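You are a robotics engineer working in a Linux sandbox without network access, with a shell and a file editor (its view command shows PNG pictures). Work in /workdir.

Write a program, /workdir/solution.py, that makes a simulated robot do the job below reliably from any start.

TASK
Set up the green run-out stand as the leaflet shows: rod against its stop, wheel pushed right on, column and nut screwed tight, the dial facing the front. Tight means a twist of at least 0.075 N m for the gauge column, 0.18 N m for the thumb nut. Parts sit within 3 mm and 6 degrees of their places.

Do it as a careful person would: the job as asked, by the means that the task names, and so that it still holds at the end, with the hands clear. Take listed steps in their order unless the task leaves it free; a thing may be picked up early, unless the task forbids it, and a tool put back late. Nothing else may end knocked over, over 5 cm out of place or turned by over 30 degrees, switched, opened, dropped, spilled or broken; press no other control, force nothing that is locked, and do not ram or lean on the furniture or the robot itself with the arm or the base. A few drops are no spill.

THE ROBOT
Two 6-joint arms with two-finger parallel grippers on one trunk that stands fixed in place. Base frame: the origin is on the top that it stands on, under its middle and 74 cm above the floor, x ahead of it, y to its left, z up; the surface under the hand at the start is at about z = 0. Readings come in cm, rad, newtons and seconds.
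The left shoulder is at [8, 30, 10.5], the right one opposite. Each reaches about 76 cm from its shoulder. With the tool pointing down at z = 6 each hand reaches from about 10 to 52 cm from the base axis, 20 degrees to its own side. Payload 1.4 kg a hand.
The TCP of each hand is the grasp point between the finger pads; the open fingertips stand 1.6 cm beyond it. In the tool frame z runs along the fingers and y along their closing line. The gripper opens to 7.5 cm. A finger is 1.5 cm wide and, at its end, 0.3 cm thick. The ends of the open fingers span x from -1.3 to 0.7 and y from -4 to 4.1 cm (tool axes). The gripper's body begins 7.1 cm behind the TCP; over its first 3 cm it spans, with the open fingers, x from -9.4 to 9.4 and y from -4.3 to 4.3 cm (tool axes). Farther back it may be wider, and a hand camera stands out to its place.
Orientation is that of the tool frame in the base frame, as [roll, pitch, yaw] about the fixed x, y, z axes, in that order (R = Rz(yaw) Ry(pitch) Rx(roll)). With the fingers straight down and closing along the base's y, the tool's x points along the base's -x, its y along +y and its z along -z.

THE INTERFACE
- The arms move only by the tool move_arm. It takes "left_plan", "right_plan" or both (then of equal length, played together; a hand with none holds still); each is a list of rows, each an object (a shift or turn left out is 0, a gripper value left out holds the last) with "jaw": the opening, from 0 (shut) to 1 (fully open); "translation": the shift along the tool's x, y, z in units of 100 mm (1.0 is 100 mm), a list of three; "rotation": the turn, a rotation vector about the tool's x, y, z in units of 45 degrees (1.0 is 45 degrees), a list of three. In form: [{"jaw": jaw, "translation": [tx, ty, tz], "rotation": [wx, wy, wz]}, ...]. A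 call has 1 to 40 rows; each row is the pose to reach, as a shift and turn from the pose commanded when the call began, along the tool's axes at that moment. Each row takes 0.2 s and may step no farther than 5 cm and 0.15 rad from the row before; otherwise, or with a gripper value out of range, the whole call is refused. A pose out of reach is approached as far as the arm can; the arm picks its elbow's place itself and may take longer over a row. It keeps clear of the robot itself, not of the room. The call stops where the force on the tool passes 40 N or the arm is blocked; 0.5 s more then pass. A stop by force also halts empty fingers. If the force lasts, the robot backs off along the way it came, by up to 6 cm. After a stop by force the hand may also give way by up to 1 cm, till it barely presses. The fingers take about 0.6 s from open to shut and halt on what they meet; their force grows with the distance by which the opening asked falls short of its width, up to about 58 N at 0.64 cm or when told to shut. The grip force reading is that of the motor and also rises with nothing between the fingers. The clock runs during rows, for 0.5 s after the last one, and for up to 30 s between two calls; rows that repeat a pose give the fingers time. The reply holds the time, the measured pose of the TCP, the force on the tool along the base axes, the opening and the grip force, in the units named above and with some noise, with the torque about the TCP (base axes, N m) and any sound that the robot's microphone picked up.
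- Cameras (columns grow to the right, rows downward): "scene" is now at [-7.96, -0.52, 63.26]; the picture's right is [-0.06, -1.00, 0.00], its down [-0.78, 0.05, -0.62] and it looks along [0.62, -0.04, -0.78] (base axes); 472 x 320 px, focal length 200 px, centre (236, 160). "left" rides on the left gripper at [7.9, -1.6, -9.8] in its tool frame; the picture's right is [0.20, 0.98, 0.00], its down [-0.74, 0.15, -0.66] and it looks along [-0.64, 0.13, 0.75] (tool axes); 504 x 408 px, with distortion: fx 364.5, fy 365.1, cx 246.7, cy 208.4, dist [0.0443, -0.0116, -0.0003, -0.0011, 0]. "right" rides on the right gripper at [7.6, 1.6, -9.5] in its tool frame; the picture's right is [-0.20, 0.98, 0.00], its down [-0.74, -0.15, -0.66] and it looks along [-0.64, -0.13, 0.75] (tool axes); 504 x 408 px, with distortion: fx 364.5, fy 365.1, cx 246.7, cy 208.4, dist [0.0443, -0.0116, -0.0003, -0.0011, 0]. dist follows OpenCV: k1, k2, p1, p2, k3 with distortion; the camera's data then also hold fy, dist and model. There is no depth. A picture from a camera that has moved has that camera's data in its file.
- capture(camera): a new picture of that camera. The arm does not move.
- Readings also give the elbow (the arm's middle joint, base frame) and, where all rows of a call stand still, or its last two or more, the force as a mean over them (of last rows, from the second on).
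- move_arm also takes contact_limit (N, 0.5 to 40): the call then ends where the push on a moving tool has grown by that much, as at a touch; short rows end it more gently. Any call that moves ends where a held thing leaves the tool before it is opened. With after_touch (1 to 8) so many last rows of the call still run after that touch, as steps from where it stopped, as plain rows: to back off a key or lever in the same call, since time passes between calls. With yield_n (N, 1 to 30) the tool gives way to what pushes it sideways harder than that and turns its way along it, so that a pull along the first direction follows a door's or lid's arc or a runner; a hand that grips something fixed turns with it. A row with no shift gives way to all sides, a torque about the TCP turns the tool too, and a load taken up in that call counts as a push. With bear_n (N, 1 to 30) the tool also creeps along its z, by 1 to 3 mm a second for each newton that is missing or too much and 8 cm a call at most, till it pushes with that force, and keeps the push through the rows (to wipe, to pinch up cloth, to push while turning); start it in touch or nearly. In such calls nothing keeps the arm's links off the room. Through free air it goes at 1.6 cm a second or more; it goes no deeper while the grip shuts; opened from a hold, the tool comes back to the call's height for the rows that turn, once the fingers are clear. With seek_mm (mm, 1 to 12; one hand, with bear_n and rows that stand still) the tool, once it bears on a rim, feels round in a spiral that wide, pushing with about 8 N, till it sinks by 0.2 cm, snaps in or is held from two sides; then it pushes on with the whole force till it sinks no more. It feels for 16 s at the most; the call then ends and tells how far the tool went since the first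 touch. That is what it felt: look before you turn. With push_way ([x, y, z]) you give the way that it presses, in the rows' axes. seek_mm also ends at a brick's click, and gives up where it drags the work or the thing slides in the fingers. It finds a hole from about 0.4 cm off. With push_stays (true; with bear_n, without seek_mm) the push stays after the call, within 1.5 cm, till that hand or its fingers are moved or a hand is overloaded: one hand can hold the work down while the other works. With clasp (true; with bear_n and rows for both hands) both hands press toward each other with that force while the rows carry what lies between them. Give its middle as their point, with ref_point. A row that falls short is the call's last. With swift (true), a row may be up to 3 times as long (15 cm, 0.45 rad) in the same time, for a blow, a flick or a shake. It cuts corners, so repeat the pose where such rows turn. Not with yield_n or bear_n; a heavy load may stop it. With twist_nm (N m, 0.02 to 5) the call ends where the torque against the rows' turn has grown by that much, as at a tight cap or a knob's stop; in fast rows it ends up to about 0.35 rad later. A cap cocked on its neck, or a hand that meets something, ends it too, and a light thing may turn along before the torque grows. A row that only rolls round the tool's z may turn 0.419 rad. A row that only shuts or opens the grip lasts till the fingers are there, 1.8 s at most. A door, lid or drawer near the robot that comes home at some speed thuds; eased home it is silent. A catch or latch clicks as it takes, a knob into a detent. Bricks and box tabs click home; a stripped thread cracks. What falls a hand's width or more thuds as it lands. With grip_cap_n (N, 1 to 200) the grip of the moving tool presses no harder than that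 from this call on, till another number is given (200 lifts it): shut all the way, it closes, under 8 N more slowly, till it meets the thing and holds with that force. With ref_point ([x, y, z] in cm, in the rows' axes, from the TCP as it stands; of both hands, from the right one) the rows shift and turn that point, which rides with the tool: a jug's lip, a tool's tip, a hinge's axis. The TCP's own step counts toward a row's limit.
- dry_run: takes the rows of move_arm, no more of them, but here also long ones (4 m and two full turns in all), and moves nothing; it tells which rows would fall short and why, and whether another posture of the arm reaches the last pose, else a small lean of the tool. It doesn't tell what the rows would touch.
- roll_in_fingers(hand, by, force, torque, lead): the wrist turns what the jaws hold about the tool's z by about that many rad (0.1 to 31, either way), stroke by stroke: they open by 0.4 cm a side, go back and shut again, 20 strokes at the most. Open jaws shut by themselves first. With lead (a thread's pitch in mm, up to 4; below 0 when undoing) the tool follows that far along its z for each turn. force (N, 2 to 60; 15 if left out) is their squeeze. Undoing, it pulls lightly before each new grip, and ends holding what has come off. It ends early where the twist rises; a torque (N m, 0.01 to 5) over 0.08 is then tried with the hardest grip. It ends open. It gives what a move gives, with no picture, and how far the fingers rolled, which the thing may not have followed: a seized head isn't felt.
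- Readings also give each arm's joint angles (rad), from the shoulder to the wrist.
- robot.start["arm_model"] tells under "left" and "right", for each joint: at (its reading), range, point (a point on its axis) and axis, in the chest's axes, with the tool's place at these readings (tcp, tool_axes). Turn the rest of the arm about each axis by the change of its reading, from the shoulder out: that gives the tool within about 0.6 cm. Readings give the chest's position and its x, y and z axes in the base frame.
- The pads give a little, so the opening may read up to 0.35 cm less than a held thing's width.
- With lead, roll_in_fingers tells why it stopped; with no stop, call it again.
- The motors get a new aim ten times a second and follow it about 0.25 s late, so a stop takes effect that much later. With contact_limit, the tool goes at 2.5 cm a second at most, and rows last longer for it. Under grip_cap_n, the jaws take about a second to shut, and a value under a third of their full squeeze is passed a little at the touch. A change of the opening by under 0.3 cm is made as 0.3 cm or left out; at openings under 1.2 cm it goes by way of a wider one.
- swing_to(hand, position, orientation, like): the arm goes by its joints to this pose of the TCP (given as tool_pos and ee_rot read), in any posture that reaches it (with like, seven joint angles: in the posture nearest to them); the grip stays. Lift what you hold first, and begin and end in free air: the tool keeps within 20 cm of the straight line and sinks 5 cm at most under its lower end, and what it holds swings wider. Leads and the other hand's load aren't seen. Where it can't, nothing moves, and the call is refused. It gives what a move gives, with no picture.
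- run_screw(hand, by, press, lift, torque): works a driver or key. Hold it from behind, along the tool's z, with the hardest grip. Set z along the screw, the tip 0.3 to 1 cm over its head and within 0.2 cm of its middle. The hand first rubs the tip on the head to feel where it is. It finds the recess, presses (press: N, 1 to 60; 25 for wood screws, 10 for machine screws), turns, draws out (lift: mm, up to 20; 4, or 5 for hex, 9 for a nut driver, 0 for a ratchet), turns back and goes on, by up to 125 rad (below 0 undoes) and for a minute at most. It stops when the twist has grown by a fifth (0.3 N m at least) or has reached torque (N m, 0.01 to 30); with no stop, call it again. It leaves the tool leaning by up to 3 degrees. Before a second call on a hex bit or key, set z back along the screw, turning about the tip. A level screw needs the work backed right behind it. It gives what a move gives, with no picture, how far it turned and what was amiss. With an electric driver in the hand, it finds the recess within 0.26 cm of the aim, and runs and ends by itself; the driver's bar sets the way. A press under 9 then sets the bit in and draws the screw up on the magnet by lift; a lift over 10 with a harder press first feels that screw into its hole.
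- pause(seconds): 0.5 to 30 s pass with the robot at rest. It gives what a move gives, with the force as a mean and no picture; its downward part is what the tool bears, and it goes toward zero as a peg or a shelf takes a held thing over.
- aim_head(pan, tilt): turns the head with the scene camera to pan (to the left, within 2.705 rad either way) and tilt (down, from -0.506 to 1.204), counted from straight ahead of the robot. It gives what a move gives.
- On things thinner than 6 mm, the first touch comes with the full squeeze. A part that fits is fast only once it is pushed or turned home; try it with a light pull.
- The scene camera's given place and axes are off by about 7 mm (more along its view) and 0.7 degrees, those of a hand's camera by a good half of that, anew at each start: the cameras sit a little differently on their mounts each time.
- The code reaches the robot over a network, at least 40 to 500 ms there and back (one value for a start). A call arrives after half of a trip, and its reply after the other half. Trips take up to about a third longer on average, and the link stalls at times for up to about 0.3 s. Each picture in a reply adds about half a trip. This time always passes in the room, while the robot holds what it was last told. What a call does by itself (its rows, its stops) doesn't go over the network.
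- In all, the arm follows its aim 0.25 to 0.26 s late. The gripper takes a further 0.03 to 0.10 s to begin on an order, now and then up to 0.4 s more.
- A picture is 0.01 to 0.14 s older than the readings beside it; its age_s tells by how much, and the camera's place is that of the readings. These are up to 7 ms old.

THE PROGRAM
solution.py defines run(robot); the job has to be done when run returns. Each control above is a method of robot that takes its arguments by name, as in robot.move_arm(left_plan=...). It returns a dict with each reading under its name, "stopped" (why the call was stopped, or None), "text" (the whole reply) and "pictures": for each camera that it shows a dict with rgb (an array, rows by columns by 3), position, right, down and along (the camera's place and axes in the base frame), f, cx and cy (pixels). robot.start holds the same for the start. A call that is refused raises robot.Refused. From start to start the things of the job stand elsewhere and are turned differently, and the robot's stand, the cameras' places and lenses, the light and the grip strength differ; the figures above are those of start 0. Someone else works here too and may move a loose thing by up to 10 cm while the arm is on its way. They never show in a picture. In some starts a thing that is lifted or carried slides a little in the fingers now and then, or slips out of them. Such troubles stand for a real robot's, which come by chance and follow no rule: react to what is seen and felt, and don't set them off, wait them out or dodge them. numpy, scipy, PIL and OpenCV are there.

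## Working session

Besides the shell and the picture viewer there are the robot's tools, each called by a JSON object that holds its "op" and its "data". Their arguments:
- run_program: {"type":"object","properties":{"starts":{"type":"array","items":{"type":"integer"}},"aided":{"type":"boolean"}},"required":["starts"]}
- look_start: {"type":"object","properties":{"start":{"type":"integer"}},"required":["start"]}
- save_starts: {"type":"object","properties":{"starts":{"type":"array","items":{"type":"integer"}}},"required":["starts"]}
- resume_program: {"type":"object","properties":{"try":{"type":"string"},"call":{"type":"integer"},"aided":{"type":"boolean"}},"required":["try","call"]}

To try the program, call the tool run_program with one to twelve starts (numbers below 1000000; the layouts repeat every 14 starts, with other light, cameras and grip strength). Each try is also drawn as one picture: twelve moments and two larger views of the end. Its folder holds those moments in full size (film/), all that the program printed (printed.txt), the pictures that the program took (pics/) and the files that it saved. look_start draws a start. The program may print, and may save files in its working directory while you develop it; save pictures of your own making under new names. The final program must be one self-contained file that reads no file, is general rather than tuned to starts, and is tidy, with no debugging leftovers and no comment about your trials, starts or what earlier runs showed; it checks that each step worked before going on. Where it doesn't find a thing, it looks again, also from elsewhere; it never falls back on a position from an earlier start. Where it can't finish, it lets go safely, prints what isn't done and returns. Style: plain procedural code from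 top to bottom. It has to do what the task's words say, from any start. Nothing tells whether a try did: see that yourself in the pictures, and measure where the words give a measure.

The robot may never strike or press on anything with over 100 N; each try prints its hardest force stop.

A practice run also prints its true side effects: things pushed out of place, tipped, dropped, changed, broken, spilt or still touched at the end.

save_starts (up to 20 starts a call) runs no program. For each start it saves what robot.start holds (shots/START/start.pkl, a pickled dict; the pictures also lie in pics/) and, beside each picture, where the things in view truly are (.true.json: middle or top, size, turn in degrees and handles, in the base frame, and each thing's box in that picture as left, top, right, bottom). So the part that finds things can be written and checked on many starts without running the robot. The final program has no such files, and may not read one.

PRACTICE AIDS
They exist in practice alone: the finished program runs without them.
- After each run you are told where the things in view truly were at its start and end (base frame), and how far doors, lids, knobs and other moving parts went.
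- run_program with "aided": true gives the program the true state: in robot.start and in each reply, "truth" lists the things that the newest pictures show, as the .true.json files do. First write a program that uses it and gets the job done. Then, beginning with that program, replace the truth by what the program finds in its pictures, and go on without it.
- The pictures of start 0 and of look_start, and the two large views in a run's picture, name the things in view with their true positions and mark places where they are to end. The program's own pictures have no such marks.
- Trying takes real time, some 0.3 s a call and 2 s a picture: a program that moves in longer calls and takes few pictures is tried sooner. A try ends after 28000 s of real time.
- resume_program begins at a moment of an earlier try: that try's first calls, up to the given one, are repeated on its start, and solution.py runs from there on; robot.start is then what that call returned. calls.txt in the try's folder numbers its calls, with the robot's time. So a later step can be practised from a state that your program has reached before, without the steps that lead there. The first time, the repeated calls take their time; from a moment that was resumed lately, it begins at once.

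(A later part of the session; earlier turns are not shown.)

```bash
cd /workdir; cat src/s4*.py src/s5*.py
```

```text
# ---------------------------------------------------------------- pictures

RECENT = []  # the few shots whose filtered images are kept


def filtered(shot, key):
    """A shot's colour gradients (in units of its grain), edge directions or hue, saturation and value."""
    images = shot["images"]
    if not images:
        RECENT.append(images)
        if len(RECENT) > 7:
            RECENT.pop(0).clear()
    if key not in images:
        if key == "gradient":
            smooth = cv2.GaussianBlur(shot["rgb"].astype(np.float32), (0, 0), 0.7)
            gx, gy = cv2.Scharr(smooth, -1, 1, 0, scale=1 / 32), cv2.Scharr(smooth, -1, 0, 1, scale=1 / 32)
            grain = max(float(np.median(length(gx[::4, ::4]))), 0.6)
            images[key] = gx / grain, gy / grain
        elif key == "hsv":
            smooth = cv2.GaussianBlur(shot["rgb"].astype(np.float32) / 255, (0, 0), 0.9)
            images[key] = cv2.split(cv2.cvtColor(smooth, cv2.COLOR_RGB2HSV))
        elif key == 0:
            gx, gy = filtered(shot, "gradient")
            xx, yy, xy = (np.einsum("ijk,ijk->ij", a, b) for a, b in ((gx, gx), (gy, gy), (gx, gy)))
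            images[key] = np.dstack([xx - yy, 2 * xy]) / (xx + yy + 16)[..., None]
        else:
            images[key] = cv2.GaussianBlur(filtered(shot, 0), (0, 0), key)
    return images[key]


HUES = {"green": (125, 180, 0.27), "blue": (208, 255, 0.48), "red": (335, 8, 0.45), "orange": (8, 33, 0.45),
        "yellow": (34, 64, 0.4)}


def coloured(shot, colour):
    """An image that is 1 where the shot has that colour. Black and pale are measured against the table."""
    kept = shot.setdefault("colours", {})
    if colour not in kept:
        hue, saturation, value = filtered(shot, "hsv")
        blueness = saturation * np.cos(np.radians(hue - 215))
        grey = ((saturation < 0.35) & (value > 0.6 * np.percentile(value[::4, ::4], 85)))[:260]
        bright, blue = (np.median(image[:260][grey]) if grey.any() else 0 for image in (value, blueness))
        masks = {name: ((hue - low) % 360 < (high - low) % 360) & (saturation > least) & (value > 0.08)
                 for name, (low, high, least) in HUES.items()}
        masks["black"] = (value < 0.55 * bright) & (saturation < 0.4)
        masks["not black"] = ~masks["black"]
        masks["pale"] = (value > 0.9 * bright) & (saturation < 0.3) & (value / max(bright, 0.1) + 3 * (blue - blueness) > 1.2)
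        strong = filtered(shot, 0) * (length(filtered(shot, 0)) > 0.45)[..., None]
        masks["clutter"] = cv2.GaussianBlur(length(strong), (0, 0), 6) - length(cv2.GaussianBlur(strong, (0, 0), 6)) > 0.08
        kept.update({name: np.packbits(mask, 1) for name, mask in masks.items()})
    return np.unpackbits(kept[colour], 1).astype(np.float32)


def project(shot, points):
    """Pixels of points given in the camera's frame."""
    depth = np.maximum(points[..., 2], 0.5)
    x, y = points[..., 0] / depth, points[..., 1] / depth
    k1, k2, p1, p2 = map(float, shot["dist"][:4])
    r2 = np.minimum(x * x + y * y, 2)
    radial = 1 + r2 * (k1 + k2 * r2)
    return np.stack([shot["f"] * (x * radial + 2 * p1 * x * y + p2 * (r2 + 2 * x * x)) + shot["cx"],
                     shot["fy"] * (y * radial + p1 * (r2 + 2 * y * y) + 2 * p2 * x * y) + shot["cy"]], -1)


def framed(shot, points):
    """Whether points given in the camera's frame fall inside the picture."""
    pixels = project(shot, points)
    return (points[..., 2] > 2) & (pixels > 3).all(-1) & (pixels < np.array(shot["rgb"].shape[1::-1]) - 4).all(-1)


def sample(image, pixels):
    pixels = pixels.astype(np.float32)
    return cv2.remap(image, pixels[..., 0], pixels[..., 1], cv2.INTER_LINEAR, borderMode=cv2.BORDER_REPLICATE)


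def furniture(without=()):
    """The solids of everything known but the arms."""
    feet = [ARM[hand]["base"] for hand in SIDE]
    middle = (feet[0] @ at(-6, -30) + feet[1] @ at(-6, 30)) / 2
    return join(solids(MAST, at(*middle[:2, 3])), *[solids(ARM_PLATE, pose) for pose in feet],
                *[solids(KIND[name]["form"], pose) for name, pose in WHERE.items() if name not in without])


def screens(shot, without=()):
    """The solids that may hide things in a shot."""
    bodies = [furniture(without)]
    for hand, (q, opening) in shot["arms"].items():
        centres, radii = arm_balls(hand, q)
        pose = tool_at(hand, q)
        if hand == shot["hand"]:
            exact = shot["camera"] @ inv(ARM[hand]["mount"])
            centres, radii = apply(exact @ inv(pose), centres[:-CAMERA_BALLS]), radii[:-CAMERA_BALLS]
            pose = exact
        bodies += [ball_solids(centres, radii), finger_solids(pose, opening)]
    return join(*bodies)


def in_sight(shot, points, bodies):
    """Whether a shot shows these points of the room."""
    seen = framed(shot, apply(inv(shot["camera"]), points))
    seen[seen] = ~hidden(bodies, shot["camera"][:3, 3], points[seen])
    return seen


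def outline(shot, form, pose, bodies=None):
    """The edge points that show of a shape at a pose in the camera's frame, their pixels and normals."""
    eye = inv(pose)[:3, 3]
    points, directions = edges(form, eye)
    local = apply(pose, points)
    pixels = project(shot, local)
    along = project(shot, apply(pose, points + 0.01 * directions)) - pixels
    seen = framed(shot, local) & (length(along) > 0.002 * shot["f"] / np.maximum(local[:, 2], 1))
    ways = form["points"] - eye
    seen[:len(ways)] &= (ways * form["faces"][:, :3]).sum(1) * (ways * form["faces"][:, 3:]).sum(1) <= 0
    seen[seen] = ~hidden(form, eye, points[seen])
    if bodies is not None:
        seen[seen] = ~hidden(bodies, shot["camera"][:3, 3], apply(shot["camera"], local[seen]))
    return points[seen], pixels[seen], unit(along[seen])[:, ::-1] * (-1, 1)


def nearest_edges(shot, pixels, normals, reach):
    """How far along its normal the likeliest edge lies from each pixel, and how strong it is."""
    steps = np.arange(-reach - 1, reach + 1.1, 0.5)
    across = pixels[:, None] + steps[:, None] * normals[:, None]
    along = (normals[:, ::-1] * (1, -1))[:, None]
    gx, gy = (sum(sample(image, across + k * along) for k in (-1.5, 0, 1.5)) / 3 for image in filtered(shot, "gradient"))
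    nx, ny = normals[:, None, :1], normals[:, None, 1:]
    power = np.maximum(length(gx * nx + gy * ny) - length(gx * ny - gy * nx), 0)
    inner = power[:, 1:-1]
    score = ((inner >= power[:, :-2]) & (inner > power[:, 2:]) & (inner > 2)) * np.sqrt(inner)
    score = score * np.exp(-(steps[1:-1] / reach) ** 2)
    row, best = np.arange(len(pixels)), score.argmax(1)
    before, peak, after = (power[row, best + k] for k in range(3))
    offset = steps[best + 1] + 0.25 * (before - after) / np.minimum(before - 2 * peak + after, -1e-6)
    return offset, np.where(score[row, best] > 0, peak, 0)


def fit(terms, spread, reaches, x=None):
    """Adjust x, expected within spread of zero, till shapes lie on the edges of shots.

    A term is (shot, shape, function from x to the shape's pose in the camera, solids in the way).
    Gives x, its information matrix and, for each term, the edge points that fit and that should show.
    """
    prior = np.diag(1 / np.square(spread))
    x = np.zeros(len(prior)) if x is None else x
    for reach in reaches:
        rows, misses, trust, counts = [np.zeros((0, len(x)))], [[]], [[]], []
        for shot, form, place, bodies in terms:
            points, pixels, normals = outline(shot, form, place(x), bodies)
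            counts.append(len(points))
            if len(points):
                offset, strength = nearest_edges(shot, pixels, normals, reach)
                moved = project(shot, apply(np.array([place(x + step) for step in 1e-4 * np.eye(len(x))]), points))
                rows.append(((moved - pixels) * normals).sum(2).T / 1e-4)
                misses.append(np.where(strength > 0, -offset, 99))
                trust.append(np.minimum(strength / 8, 1))
        rows, misses, trust = (np.concatenate(each) for each in (rows, misses, trust))
        step = 0 * x
        for share in (2, 3, 4, 4, 5):
            weight = trust / (1 + ((misses + rows @ step) / max(reach / share, 0.5)) ** 2) ** 2 / max(reach / 3, 1) ** 2
            information = rows.T @ (rows * weight[:, None])
            step = -np.linalg.solve(information + prior, rows.T @ (weight * misses) + prior @ x)
        x = x + step
    good = [each.sum() for each in np.split(np.abs(misses + rows @ step) < 1, np.cumsum(counts)[:-1])]
    return x, information, np.array(good), np.array(counts)


def agreement(shot, form, poses, bodies=None, blur=0):
    """How well a shape's edges match a shot at each of many poses in the camera's frame, all close to the first."""
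    points, _, normals = outline(shot, form, poses[0], bodies)
    count = len(points)
    if count < 8:
        return np.zeros(len(poses)), 0
    points, normals = points[::count // 110 + 1], normals[::count // 110 + 1]
    found = sample(filtered(shot, blur), project(shot, apply(poses.astype(np.float32), points.astype(np.float32))))
    wanted = np.c_[normals[:, 0] ** 2 - normals[:, 1] ** 2, 2 * normals[:, 0] * normals[:, 1]]
    return found.reshape(len(poses), -1) @ wanted.ravel().astype(np.float32) / len(points), count
# ---------------------------------------------------------------- moving and looking

LINK = {}  # the robot
STIFFNESS = np.array([80, 80, 80, 15, 10, 10])  # of the joints, in N m per rad


def read_pose(reply, hand):
    return frame(Rotation.from_euler("xyz", reply[hand + "_ee_rot"]).as_matrix(), reply[hand + "_tool_pos"])


def read_camera(picture):
    axes = np.array([picture["right"], picture["down"], picture["along"]]).T
    return frame(Rotation.from_matrix(axes).as_matrix(), picture["position"])


def take_in(reply):
    for hand, arm in ARM.items():
        arm.update(q=solve(hand, inv(foot(hand)) @ read_pose(reply, hand)), opening=reply[hand + "_grip_width"],
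                   force=np.array(reply[hand + "_ft_force"]), torque=np.array(reply[hand + "_torque"]))
        if arm["holds"]:
            WHERE[arm["holds"]] = tool(hand) @ arm["grip"]


def snap(hand):
    """A new shot from the camera of a hand at rest."""
    picture = LINK["robot"].capture(camera=hand)["pictures"][hand]
    shot = {key: picture[key] for key in ("rgb", "f", "cx", "cy")}
    shot.update(fy=picture.get("fy", picture["f"]), dist=picture.get("dist", np.zeros(5)), hand=hand, images={},
                arms={name: (arm["q"], arm["opening"]) for name, arm in ARM.items()},
                camera=tool(hand) @ ARM[hand]["mount"])
    ARM[hand]["shot"] = shot
    DEV.shot(shot)  #dev
    return shot


def drive(hand, path, jaw=None, pressing=False, **options):
    """Play joint angles as rows. Unless pressing, the next move starts from where the arm has got to."""
    arm = ARM[hand]
    path = joint_path(hand, [arm["aim"], *path], 4.2)
    for first in range(0, len(path), 40):
        part = path[first:first + 40]
        steps = untwist(inv(chain(hand, arm["aim"])[-1]) @ chain(hand, part)[-1])
        rows = [{"translation": (step[:3] / 10).tolist(), "rotation": (step[3:] / (np.pi / 4)).tolist()} for step in steps]
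        if jaw is not None:
            rows = [dict(row, jaw=float(np.clip(jaw / OPEN, 0, 1))) for row in rows]
        try:
            reply = LINK["robot"].move_arm(**{hand + "_plan": rows}, **options)
        except LINK["robot"].Refused as refusal:
            raise Trouble(f"the {hand} arm refused a move: {refusal}") from refusal
        take_in(reply)
        DEV.moved(hand, part, reply)  #dev
        arm["aim"], name = part[-1], arm["holds"]
        if name and arm["opening"] < 0.2:
            arm.update(holds=None, aim=arm["q"])
            WHERE[name] = at(*tool(hand)[:2, 3]) @ KIND[name]["rests"][0]
            raise Trouble(f"the {name} has slipped out of the fingers")
        if reply["stopped"] or "out of reach" in reply["text"]:
            arm["aim"] = arm["q"]
            return reply
    if not pressing:
        arm["aim"] = arm["q"]
    return reply


def glide(hand, pose, step=1.5, rest=1, **options):
    """Move the tool in a straight line."""
    start = tool_at(hand, ARM[hand]["aim"])
    way = untwist(inv(start) @ pose)
    path = list(joints_for(hand, between(start, pose, int(max(length(way[:3]) / step, length(way[3:]) / 0.1)) + 1)))
    return drive(hand, path + path[-1:] * rest, **options)


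def settle(hand, pose, within=0.03, **options):
    """Move the tool to a pose in free air and take out what the soft joints leave."""
    for _ in range(4):
        reply = glide(hand, pose, **options)
        miss = untwist(inv(pose) @ tool(hand))
        if reply["stopped"] or (length(miss[:3]) < within and length(miss[3:]) < within / 6):
            break
    return reply


def strain(hand, q, point, force):
    """How far beyond q the soft joints have to aim for the tool to push at a point with a force."""
    local = apply(inv(tool_at(hand, q)), point)
    return (apply(tool_at(hand, q + 1e-4 * np.eye(6)), local) - point) @ force * 100 / STIFFNESS


def set_jaw(hand, opening, **options):
    return drive(hand, [ARM[hand]["aim"]] * 4, jaw=opening, pressing=True, **options)


def body_balls(hand, q, opening, load):
    """Centres and radii of the balls of an arm at many joint angles, with its fingers and its load."""
    centres, radii = arm_balls(hand, q)
    poses = tool_at(hand, q)
    return (np.concatenate([centres, apply(poses, finger_balls(opening)), apply(poses, load)], 1),
            np.r_[radii + 0.5, FINGER_BALLS[:, 3], np.zeros(len(load))])


def spacing(points, sizes, centres, radii):
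    """For each of many sets of balls, the least gap to some other balls."""
    squares = (points ** 2).sum(2)[..., None] - 2 * points @ centres.T + (centres ** 2).sum(1)
    return (np.sqrt(np.maximum(squares, 0)) - sizes[:, None] - radii).min((1, 2))


def clearance(hand, q, opening, bodies, load=np.zeros((0, 3)), shun=True):
    """The room left round an arm at joint angles q, with points of a load in the tool's frame.

    With shun, the other arm counts as it stands now and wherever it is booked to go.
    """
    centres, radii = body_balls(hand, np.atleast_2d(q), opening, load)
    points, sizes, beyond = centres[:, SHOULDER_BALLS:], radii[SHOULDER_BALLS:], SHOULDER_BALLS + len(LINK_BALLS[2])
    room = np.minimum(gaps(bodies, points, sizes), points[..., 2] - sizes).min(1)
    for ball in range(SHOULDER_BALLS):
        room = np.minimum(room, (length(centres[:, beyond:] - centres[:, ball, None]) - radii[beyond:]).min(1) - radii[ball] + 0.5)
    other = ARM[OTHER[hand]]
    for posture in [other["q"], *other["booked"]][:None if shun else 1]:
        centres, radii = body_balls(OTHER[hand], posture[None], other["opening"], load_of(OTHER[hand])[::4])
        margins = np.where(np.arange(len(radii)) < len(LINK_BALLS[0]), 0, 2.5 if shun else -99)
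        room = np.minimum(room, spacing(points, sizes, centres[0], radii + margins))
    return room


def load_of(hand):
    name = ARM[hand]["holds"]
    return apply(ARM[hand]["grip"], KIND[name]["hull"]) if name else np.zeros((0, 3))


def joint_path(hand, stops, step):
    """Joint angles through some stops, so close that the tool moves by less than step between them."""
    path = []
    for start, end in zip(stops, stops[1:]):
        poses = chain(hand, np.linspace(start, end, 9))[-1]
        moves = untwist(inv(poses[:-1]) @ poses[1:])
        count = int(max(8 * length(moves[:, :3]).max(), 240 * length(moves[:, 3:]).max(), 30 * abs(end - start).max()) / step) + 1
        path += list(np.linspace(start, end, count + 1)[1:])


def route(hand, goal):
    """Stops on a free way to some joint angles; it keeps high, as loose things may have been moved."""
    arm = ARM[hand]
    start, opening, load, bodies = arm["q"], arm["opening"], load_of(hand), furniture((arm["holds"],))
    ends = clearance(hand, [start, goal], opening, bodies, load)
    lowest = np.r_[load, [(0, 0, 1.6), (-9.4, 0, -6.5), (10, 0, -8.5)]]

    def cost(stops):
        path = np.concatenate([np.linspace(a, b, 7) for a, b in zip(stops, stops[1:])])
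        poses = tool_at(hand, path)
        low = np.maximum(11.5 - apply(poses, lowest)[..., 2].min(1), 0)
        return (length(np.diff(path, axis=0)) + 0.02 * length(np.diff(poses[:, :2, 3], axis=0)) * low[1:]).sum()

    def is_free(stops):
        path = joint_path(hand, stops, 2.0)
        away = np.minimum(*[length(path - end) * 5 + min(room, 1) - 0.15 for end, room in zip((start, goal), ends)])
        return (leeway(hand, path).min() > min(leeway(hand, start), 0) - 0.01
                and (clearance(hand, path, opening, bodies, load) > np.minimum(away, 1.5)).all())

    def raised(q):
        lifts = [(0, -a, -b, 0, 0, 0) for a, b in ((0.15, 0), (0.3, 0), (0.1, 0.25), (0.3, 0.3))]
        return [[]] + [[np.clip(q + lift, LOW + 0.1, HIGH - 0.1)] for lift in lifts]

    ways = [[start, *a, *b, goal] for a in raised(start) for b in raised(goal)]
    for attempt in range(4):
        for stops in sorted(ways, key=cost):
            if is_free(stops):
                return stops
        ways = []
        for _ in range(30):
            share = np.sort(RANDOM.uniform(0, 1, (1 + attempt, 1)), 0)
            via = start + share * (goal - start) + RANDOM.normal((0, -0.3, -0.1, 0, 0, 0), 0.35, (1 + attempt, 6))
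            ways.append([start, *raised(start)[RANDOM.integers(3)], *np.clip(via, LOW + 0.12, HIGH - 0.12),
                         *raised(goal)[RANDOM.integers(3)], goal])
    return None


def travel(hand, goal, jaw=None):
    """Take an arm to some joint angles by a free way; whether there was one."""
    stops = route(hand, goal)
    if stops is None:
        DEV.say("no route", hand, goal)  #dev
        return False
    path = list(joint_path(hand, [ARM[hand]["aim"]] + stops[1:], 3.2 if ARM[hand]["holds"] else 4.0))
    before = ([ARM[hand]["aim"]] + path)[-2]
    reply = drive(hand, path[:-1] + [before + share * (goal - before) for share in (0.6, 0.9, 1, 1)], jaw=jaw)
    if reply["stopped"]:
        raise Trouble(f"the {hand} arm was stopped on its way: {reply['stopped']}")
    return True


def park(hand):
    """Draw an arm back to its own side, high above the table."""
    for swing in (0.0, -0.4, -0.8, -1.3, 0.4):
        goal = np.array([swing, -0.35, 1.45, 1.3, np.pi / 2, 0])
        room = clearance(hand, goal, ARM[hand]["opening"], furniture((ARM[hand]["holds"],)), load_of(hand))[0]
        if room > 2 and (length(goal - ARM[hand]["q"]) < 0.1 or travel(hand, goal)):
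            return


def viewpoints(hand, targets, near, far, steep, lowest, opening=NARROW, most=60):
    """Random joint angles, in reach and clear of things, from which the camera faces one of some targets.

    The target shows just past the fingertips, under a slope whose sine is at least steep.
    """
    count, targets = 12000, np.atleast_2d(targets)
    targets = targets[RANDOM.integers(len(targets), size=count)]
    way = targets - ARM[hand]["foot"][:3, 3]
    swing, lean, pitch, spin = RANDOM.uniform((-1.2, -1.1, -0.7, -np.pi), (1.2, 1.1, 1.2, np.pi), (count, 4)).T
    poses = turn(Z, np.arctan2(way[:, 1], way[:, 0]) + swing) @ turn(X, lean) @ turn(Y, -pitch) @ DOWN @ turn(Z, spin)
    spot = apply(ARM[hand]["mount"], RANDOM.uniform(near, far, (count, 1)) * unit(np.array([0, -0.27, 1])))
    poses[:, :3, 3] = targets - (poses[:, :3, :3] @ spot[..., None])[..., 0]
    slope = unit((poses @ ARM[hand]["mount"])[:, :3, 3] - targets)[:, 2]
    q = joints_for(hand, poses[(slope > steep) & (poses[:, 2, 3] > lowest)])
    q, free = q[leeway(hand, q) > 0.06], []
    for first in range(0, len(q), 150):
        if len(free) < most:
            free += list(q[first:first + 150][clearance(hand, q[first:first + 150], opening, furniture()) > 2])
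    return np.reshape(free[:most], (-1, 6))


def pretend(hand, q, shot, opening=None):
    """What a shot like this one would cover if it were taken at other joint angles."""
    arms = {name: (arm["q"], arm["opening"]) for name, arm in ARM.items()}
    arms[hand] = q, ARM[hand]["opening"] if opening is None else opening
    return dict(shot, hand=hand, arms=arms, camera=tool_at(hand, q) @ ARM[hand]["mount"])
```

```bash
cd /workdir; cat src/s6*.py src/s7*.py
```

```text
# ---------------------------------------------------------------- calibration

# How far an arm's foot, joint zeros and tool may be from what the readings say.
ARM_SPREAD = np.array([2.5, 2.5, 1, 0.02, 0.02, 0.05, 0.05, 0.02, 0.02, 0.06, 0.06, 0.06, 0.05, 0.05, 0.3, 0.005, 0.005, 0.005])
VIEW_SPREAD = np.array([0.05, 0.05, 0.05, 0.0015, 0.0015, 0.0015])


def begin(robot):
    LINK["robot"] = robot
    WHERE.clear()
    for hand in SIDE:
        mount = inv(read_pose(robot.start, hand)) @ read_camera(robot.start["pictures"][hand])
        ARM[hand] = {"given mount": mount, "mount": mount, "first foot": at(-30, 0) @ foot(hand), "views": [],
                     "holds": None, "close": False, "booked": []}
        set_errors(hand, np.zeros(len(ARM_SPREAD)))
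    take_in(robot.start)
    for arm in ARM.values():
        arm["aim"] = arm["q"]


def set_errors(hand, errors):
    """Take on an arm's errors. Its readings are about right for a tool that points down, which gives its true base."""
    arm, down = ARM[hand], np.array([0, 0.45, 1.35, 1.35, np.pi / 2, 0])
    arm.update(errors=errors, foot=arm["first foot"] @ twist(errors[:6]), offset=errors[6:12], tip=twist(errors[12:]))
    level = arm["first foot"] @ turn(Z, errors[5] - SIDE[hand] * errors[6])
    arm["base"] = at(*(tool_at(hand, down) - level @ chain(hand, down)[-1])[:2, 3]) @ level


def finger_outline(opening):
    """The edges of the fingers that the camera sees against the table."""
    outer = [(0.592, 0.279, 1.603), (0.61, 0.763, -1.207), (0.644, 2.191, -4.7)]
    inner = [(-0.442, 0.013, 1.6), (-1.754, 0.013, 0.163), (-4.943, 0.224, -3.399)]
    pairs = [*zip(outer, outer[1:]), ((0.582, 0.245, 1.6), (0.52, 0.035, 1.6))]
    if opening > 3.5:
        pairs += zip(inner, inner[1:])
    return join(*[line(*apply(flip @ at(0, opening / 2), [0.92 * a + 0.08 * b, 0.08 * a + 0.92 * b]), 0.25)
                  for a, b in np.array(pairs) for flip in (SAME, MIRROR)])


def find_mount(hand, shots):
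    """Find from its own fingers how the camera sits on the hand."""
    seen = inv(ARM[hand]["given mount"])
    forms = [finger_outline(shot["arms"][hand][1]) for shot in shots]
    shifts = np.r_[[0 * Z], grid(np.arange(-1.2, 1.21, 0.06), np.arange(-1.2, 1.21, 0.06), np.arange(-1.5, 1.6, 0.3))]
    score = sum(agreement(shot, form, at(*shifts.T) @ seen, blur=1.5)[0] for shot, form in zip(shots, forms))
    terms = [(shot, form, lambda x: twist(x) @ seen, None) for shot, form in zip(shots, forms)]
    x, _, good, counts = fit(terms, [0.3, 0.3, 0.5] + [0.006] * 3, (5, 4, 3, 2, 2), np.r_[shifts[score.argmax()], 0, 0, 0])
    DEV.say("mount", hand, x, good, counts)  #dev
    if good.sum() > max(0.7 * counts.sum(), 60):
        ARM[hand].update(mount=inv(twist(x) @ seen), mounted=True)


def spot_stand(shots):
    """A rough pose of the stand from the green that the shots show on the table, and its score."""
    xs, ys = np.arange(-35, 40, 0.5), np.arange(-65, 65, 0.5)
    points = grid(xs, ys, [PLATE])
    votes = np.zeros((len(xs), len(ys)), np.float32)
    for shot in shots:
        pixels = project(shot, apply(inv(shot["camera"]), points)).reshape(len(xs), len(ys), 2)
        seen = in_sight(shot, points, screens(shot, tuple(WHERE))).reshape(votes.shape)
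        votes += (2 * sample(coloured(shot, "green"), pixels) - 1) * seen
    cells, best = grid(np.arange(-22, 22.1, 0.5), np.arange(-22, 22.1, 0.5), [0]), (0, None)
    for yaw in np.radians(np.arange(-30, 31, 3)):
        x, y, _ = apply(turn(Z, -yaw), cells).T
        pattern = np.select([(abs(x) < 3.5) & (abs(y) < 10), (abs(x - 4) < 8.6) & (abs(y) < 16),
                             (abs(x - 4) < 13) & (abs(y) < 20)], [-1, 1, -0.3]).reshape(89, 89)
        score = cv2.filter2D(np.clip(votes, -1, 1), -1, pattern.astype(np.float32), borderType=cv2.BORDER_CONSTANT)
        i, j = np.unravel_index(score.argmax(), score.shape)
        if score[i, j] > best[0]:
            best = score[i, j], at(xs[i], ys[j]) @ turn(Z, yaw)
    return best


def sight_stand(shot, rough):
    """Fix a shot's camera on the stand's edges and keep it for the calibration; whether that worked."""
    bodies = screens(shot, ("stand",))
    starts = [inv(shot["camera"])]
    if rough:
        found = spot_stand([shot])[1]
        starts += [] if found is None else [starts[0] @ found]
        green = dict(shot, images={}, colours={}, rgb=np.repeat(150 * coloured(shot, "green")[..., None], 3, 2))
        starts = [start @ twist(fit([(green, STAND_OUTLINE, lambda x: start @ twist(x), bodies)],
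                                    [3] * 3 + [0.1] * 3, (20, 14, 10, 6, 4))[0]) for start in starts]
    for start in starts:
        x, information, good, counts = fit([(shot, STAND, lambda x: inv(twist(x)) @ start, bodies)],
                                           [1.5] * 3 + [0.05] * 3, (8, 5, 3, 2, 2))
        DEV.say("stand", shot["hand"], rough, good, counts, untwist(inv(shot["camera"]) @ inv(start) @ twist(x)))  #dev
        if good[0] > max(120, 0.72 * counts[0]):
            shot.update(camera=inv(start) @ twist(x), sighted=True)
            noise = np.linalg.inv(information + np.eye(6)) + np.diag(VIEW_SPREAD ** 2)
            ARM[shot["hand"]]["views"].append((shot["arms"][shot["hand"]][0], shot["camera"], np.linalg.inv(np.linalg.cholesky(noise))))
            return True
    return False


def calibrate(hand):
    """Fit an arm's errors to the places from which its camera has seen the stand."""
    arm = ARM[hand]
    q, cameras, scales = (np.array(each) for each in zip(*arm["views"]))

    def misses(errors):
        set_errors(hand, errors)
        return (scales @ untwist(inv(cameras) @ tool_at(hand, q) @ arm["mount"])[..., None])[..., 0]

    errors = arm["errors"]
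    for attempt in range(6):
        miss = misses(errors)
        weight = np.repeat(1 / (1 + (length(miss) / 6) ** 2 * (attempt > 2)), 6)
        rows = np.array([(misses(errors + step) - miss).ravel() / 1e-5 for step in 1e-5 * np.eye(len(errors))])
        errors = errors - np.linalg.solve(rows * weight @ rows.T + np.diag(ARM_SPREAD ** -2),
                                          rows @ (weight * miss.ravel()) + errors / ARM_SPREAD ** 2)
    set_errors(hand, errors)
    DEV.say("calibrated", hand, len(q), length(miss).round(1))  #dev


def renew(shots):
    """Give shots that did not show the stand their camera's place by the newest calibration."""
    for shot in shots:
        if not shot.get("sighted"):
            shot["camera"] = tool_at(shot["hand"], shot["arms"][shot["hand"]][0]) @ ARM[shot["hand"]]["mount"]


def find_stand():
    """Raise the arms, look round for the stand and make its frame the room's."""
    WHERE["unknown"] = SAME
    for hand, arm in ARM.items():
        up = np.array([arm["q"][0], 0.0, 1.3, 1.5, np.pi / 2, 0])
        drive(hand, list(joint_path(hand, [arm["q"], arm["q"] - (0, 0.25, 0, 0, 0, 0), up], 4.0)))
        park(hand)
    shots = []
    for attempt in range(3):
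        for hand, side in SIDE.items():
            own = []
            for y, opening in ((24, OPEN), (10, 4.5), (-2, NARROW)):
                choices = viewpoints(hand, (2 - 6 * attempt, side * y, 2), 32, 45, 0.68, 17, OPEN)
                for q in sorted(choices, key=lambda q: length(q - ARM[hand]["q"]))[:3]:
                    if travel(hand, q, jaw=opening):
                        own.append(snap(hand))
                        break
            park(hand)
            if not ARM[hand].get("mounted"):
                find_mount(hand, own)
            shots += own
        renew(shots)
        score, pose = spot_stand(shots)
        DEV.say("spot", score, untwist(pose))  #dev
        if score > 900 and all(arm.get("mounted") for arm in ARM.values()):
            break
    else:
        raise Trouble("the green stand is nowhere to be seen")
    for hand, arm in ARM.items():
        arm["first foot"] = inv(pose) @ arm["first foot"]
        set_errors(hand, arm["errors"])
    WHERE["stand"] = SAME
    renew(shots)
    return shots


def learn_arm(hand, shots):
    """Show the stand to an arm's camera from very different postures."""
    arm, tried = ARM[hand], []
    for attempt in range(24):
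        if len(arm["views"]) >= 11:
            break
        choices = viewpoints(hand, [(3, -5, 2), (3, 0, 2), (3, 5, 2)], 22, 50, 0.62, 15.5)
        if not len(choices):
            break
        known = np.array([view[0] for view in arm["views"]] + tried + [arm["q"]])
        novelty = length((choices[:, None] - known) * (2, 2, 2, 2, 1.5, 0.6)).min(1)
        tried.append(choices[(novelty - 0.12 * length(choices - arm["q"])).argmax()])
        if travel(hand, tried[-1], jaw=NARROW):
            shots.append(snap(hand))
            if (len(arm["views"]) > 2 and sight_stand(shots[-1], False)) or sight_stand(shots[-1], True):
                calibrate(hand)
                renew(shots)
    for shot in shots:
        if shot["hand"] == hand and not shot.get("sighted"):
            sight_stand(shot, False)
    if len(arm["views"]) < 6:
        raise Trouble(f"the {hand} camera cannot make out the stand")
    calibrate(hand)
    renew(shots)


def table_points():
    return grid(np.arange(-31, 33, 3.0), np.arange(-48, 49, 3.0), [1.0])


def covers(shot, points, bodies):
    """Whether a shot shows points of the table from near enough and steeply enough."""
    ways = shot["camera"][:3, 3] - points
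    return (length(ways) < 55) & (unit(ways)[:, 2] > 0.45) & in_sight(shot, points, bodies)


def sweep(hand, shots, points, most):
    """Take shots till an arm can add little to the points of the table that two of them show."""
    for _ in range(most):
        wanting = 2 - np.minimum(sum(covers(shot, points, screens(shot, ("unknown",))) * 1 for shot in shots), 2)
        mine = length(points - ARM[hand]["foot"][:3, 3]) < length(points - ARM[OTHER[hand]]["foot"][:3, 3]) + 10
        wanting = wanting * mine
        if wanting.sum() < 10:
            return
        choices = viewpoints(hand, points[wanting > 0], 28, 48, 0.6, 15.5)
        views = [pretend(hand, q, ARM[hand]["shot"]) for q in choices]
        gains = np.array([wanting @ covers(view, points, screens(view, ("unknown",))) for view in views])
        if gains.max(initial=0) < 10:
            return
        if travel(hand, choices[gains.argmax()]):
            shots.append(snap(hand))
            DEV.say("sweep", hand, gains.max(), wanting.sum())  #dev
            if sight_stand(shots[-1], False):
                calibrate(hand)
                renew(shots)


# ---------------------------------------------------------------- finding things

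def uncovered(shot, without, border):
    """A small image that is 1 where a shot looks at the table past the robot and all known things but some."""
    height, width = shot["rgb"].shape[:2]
    v, u = grid(np.arange(3, height, 6), np.arange(3, width, 6)).T
    ways = np.c_[(u - shot["cx"]) / shot["f"], (v - shot["cy"]) / shot["fy"], 1 + 0 * u] @ shot["camera"][:3, :3].T
    eye = shot["camera"][:3, 3]
    free = ~hidden(screens(shot, without), eye, eye + ways * (eye[2] / np.maximum(-ways[:, 2:], 0.2)))
    return cv2.erode(free.reshape(-1, len(range(3, width, 6))).astype(np.float32), np.ones((2 * border + 1,) * 2))


def candidates(name, shots, near, reach):
    """The likeliest places, within reach of a place, of a thing's middle: where all views show its colour."""
    thing = KIND[name]
    xs, ys = (np.arange(max(centre - reach, -limit), min(centre + reach, limit), 0.6) for centre, limit in zip(near, (42, 60)))
    heights = np.unique([round(apply(rest, thing["middle"])[2] + base) for rest in thing["rests"] for base in (0, 2)])
    points = grid(heights, xs, ys)[:, [1, 2, 0]].reshape(-1, len(ys), 3).astype(np.float32)
    flat = ("unknown", name) + (() if thing["colour"] in ("clutter", "pale", "green") else ("stand", "cradle", "board", "arm"))
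    votes, voters = np.zeros((2,) + points.shape[:2], np.float32)
    for shot in shots:
        local = apply(inv(shot["camera"]).astype(np.float32), points)
        pixels = project(shot, local)
        weight = sample(uncovered(shot, flat, 2 if thing["colour"] == "clutter" else 1), (pixels - 3) / 6) * framed(shot, local) * np.minimum(35 / length(local), 1) ** 3
        votes += weight * sample(coloured(shot, thing["colour"]), pixels)
        voters += weight
    size = 4 if thing["colour"] == "pale" else 1
    surround = cv2.GaussianBlur(votes / (voters + 0.01), (0, 0), 8 * size) / (cv2.GaussianBlur(1.0 * (voters > 0), (0, 0), 8 * size) + 0.01)
    heat = votes / (voters + 0.4) * (gaps(furniture((name, "unknown")), points, 0) > (1 if thing["colour"] == "clutter" else -0.3))
    heat = (cv2.GaussianBlur(heat, (0, 0), size) * (1 - 1.8 * surround)).reshape(len(heights), -1)
    points = points.reshape(len(heights), -1, 3)[heat.argmax(0), np.arange(heat.shape[1])]
    heat = heat.max(0)
    DEV.S["heat"] = heat.reshape(len(xs), -1), voters[:len(xs)]  #dev
    while heat.max() > 0.08:
        best = points[heat.argmax()]
        DEV.say("  candidate", name, best, heat.max())  #dev
        yield best
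        heat = heat * (length((points - best)[:, :2]) > 6 * thing["step"])


def best_views(name, shots, points, most):
    """The few shots that show some points best and from different sides, each with the solids in its way."""
    offers = []
    for shot in shots:
        way = shot["camera"][:3, 3] - points.mean(0)
        if framed(shot, apply(inv(shot["camera"]), points)).mean() > 0.3 and length(way) < 70:
            bodies = screens(shot, (name, "unknown"))
            offers.append([in_sight(shot, points, bodies).mean() ** 2 / (length(way) + 10), unit(way), shot, bodies])
    views = []
    while offers and len(views) < most:
        offers.sort(key=lambda offer: offer[0])
        worth, way, shot, bodies = offers.pop()
        if worth < 0.001:
            break
        views.append((shot, bodies))
        for offer in offers:
            offer[0] *= min(0.5 + length(offer[1] - way), 1)
    return views


def match(name, views, poses, blur):
    """How well a thing's edges match some views, at each of many poses close to the first."""
    form = KIND[name]["form"]
    scores, counts = zip(*[agreement(shot, form, inv(shot["camera"]) @ poses, bodies, blur) for shot, bodies in views])
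    return np.dot(counts, scores) / (sum(counts) + 0.15 * len(form["points"]))


def likeness(name, views, pose, summed=False):
    """How well a thing at a pose explains some views by its edges and colours: on average, or summed over the edges."""
    thing, scores, counts, matches = KIND[name], [], [], []
    for shot, bodies in views:
        local = inv(shot["camera"]) @ pose
        score, count = agreement(shot, thing["form"], at(*grid([0, -0.07, 0.07], [0, -0.07, 0.07]).T) @ local, bodies)
        scores.append(score.max())
        counts.append(count)
        for colour, points, way in thing["skin"]:
            seen = in_sight(shot, apply(pose, points), bodies) & ((inv(local)[:3, 3] - points) @ way >= 0)
            matches += list(sample(coloured(shot, colour), project(shot, apply(local, points))[None])[0, seen])
    edge = np.dot(scores, counts) - 0.15 * sum(counts) if summed else np.dot(scores, counts) / (sum(counts) + 0.15 * len(thing["form"]["points"]))
    edge *= 1 - min(max(-0.6 - apply(pose, thing["hull"])[:, 2].min(), 0) / 4, 0.5)
    return edge * min(1, 0.2 + (np.mean(matches) if matches else 0.8))


def refine(name, views, pose, spread=0.4, level=False):
    """Fit a resting thing's pose to some views: first by trying many small moves, then on the nearest edges.

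    With level, its height and its lean stay as they are.
    """
    thing = KIND[name]
    give = np.array([1, thing["wobble"], thing["wobble"]]) * (1e-4 if level else 1)
    points = apply(pose, thing["hull"])
    centre = at(*points.mean(0))
    along = np.linalg.svd(points[:, :2] - centre[:2, 3], full_matrices=False)[2][0]
    radius = length(points[:, :2] - centre[:2, 3]).max()
    for size, blur in ((spread, 2), (0.2, 1), (0.08, 1)):
        steps = RANDOM.normal(0, size, (500, 6)) * (1, 1, *give * (0.3, 1, 1), min(1 / radius, 0.3))
        steps[:250] *= 0.2
        steps[:250, :2] += np.outer(RANDOM.uniform(-1, 1, 250), along) * size * radius * (not level)
        steps[0] = 0
        poses = centre @ twist(steps) @ inv(centre) @ pose
        pose = poses[(match(name, views, poses, blur) - (0.15 if level else 0.01) * length(steps[:, :3])).argmax()]

    def moved(x):
        return centre @ twist(x) @ inv(centre) @ pose

    terms = [(shot, thing["form"], lambda x, seen=inv(shot["camera"]): seen @ moved(x), bodies) for shot, bodies in views]
    shift = 0.04 if level else 0.3
    return moved(fit(terms, [shift, shift, *give * (0.2, 1, 1), 0.1], (5, 3, 2) if thing["wobble"] > 0.1 else (3, 2))[0])


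def guesses(name, views, place):
    """The poses of a thing with its middle near a place whose edges match best, lying in any of its ways."""
    thing, found = KIND[name], []
    step = thing["step"]
    beside = gaps(furniture((name, "unknown")), place[None] * (1, 1, 0) + Z, 0)[0] < 2
    raised = name == "dial" or (beside and name not in FIXTURES)
    cells = step * np.array([0, -1, 1, -2, 2, -3, 3, -4, 4])
    shifts = at(*grid(cells, cells, [2.2, 1.1, 0] if raised else [0]).T)
    for rest in thing["rests"]:
        rest = at(*-apply(rest, thing["middle"])[:2]) @ rest
        yaws = around(int(2 * np.pi * np.percentile(length(apply(rest, thing["hull"])[:, :2]), 70) / (1.6 * step)))
        if length(apply(rest, thing["hull"]).std(0)[:2] @ [[1], [-1]]) < 0.03 and abs(rest[2, 2]) > 0.99:
            yaws = yaws[:1]
        for yaw in yaws[np.cos(yaws) > (0.9 if name == "leaflet" else -2)]:
            poses = shifts @ at(*place[:2]) @ turn(Z, yaw) @ rest
            scores = match(name, views, poses, round(5 * step))
            found.append((scores.max(), poses[scores.argmax()]))
    return [pose for _, pose in sorted(found, key=lambda each: -each[0])[:4]]


def identify(name, shots, poses, spread=0.4):
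    """The best fit of a thing from some rough poses, and its likeness."""
    thing = KIND[name]
    views = best_views(name, shots, apply(poses[0], thing["hull"][::len(thing["hull"]) // 40 + 1]), 5)
    if not views:
        return 0, poses[0]
    poses = [refine(name, views, pose, spread) for pose in poses]
    pose = max(poses, key=lambda pose: likeness(name, views, pose))
    for _ in range(2 if len(thing["twins"]) else 0):
        twins = sorted(pose @ np.array(thing["twins"]), key=lambda twin: -likeness(name, views, twin, True))[:2]
        pose = max([pose] + [refine(name, views, twin) for twin in twins], key=lambda pose: likeness(name, views, pose, True))
    return likeness(name, views, pose), pose


def detect(name, shots, near=(0, 0), reach=100, most=8):
    """The best match of a thing in some shots, and its likeness."""
    holder, seat = HOMES.get(name, (None, None))
    best = identify(name, shots, [WHERE[holder] @ seat]) if holder in WHERE else (0, None)
    for _, place in zip(range(most), candidates(name, shots, near, reach)):
        if best[0] > KIND[name]["sure"]:
            break
        views = best_views(name, shots, place + 1.5 * BALL_SIDES * (1, 1, 0.3) + 0.5 * Z, 4)
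        if views:
            found = identify(name, shots, guesses(name, views, place))
            DEV.say("   match", found[0], untwist(found[1]))  #dev
            best = max(best, found, key=lambda each: each[0])
    return best
```

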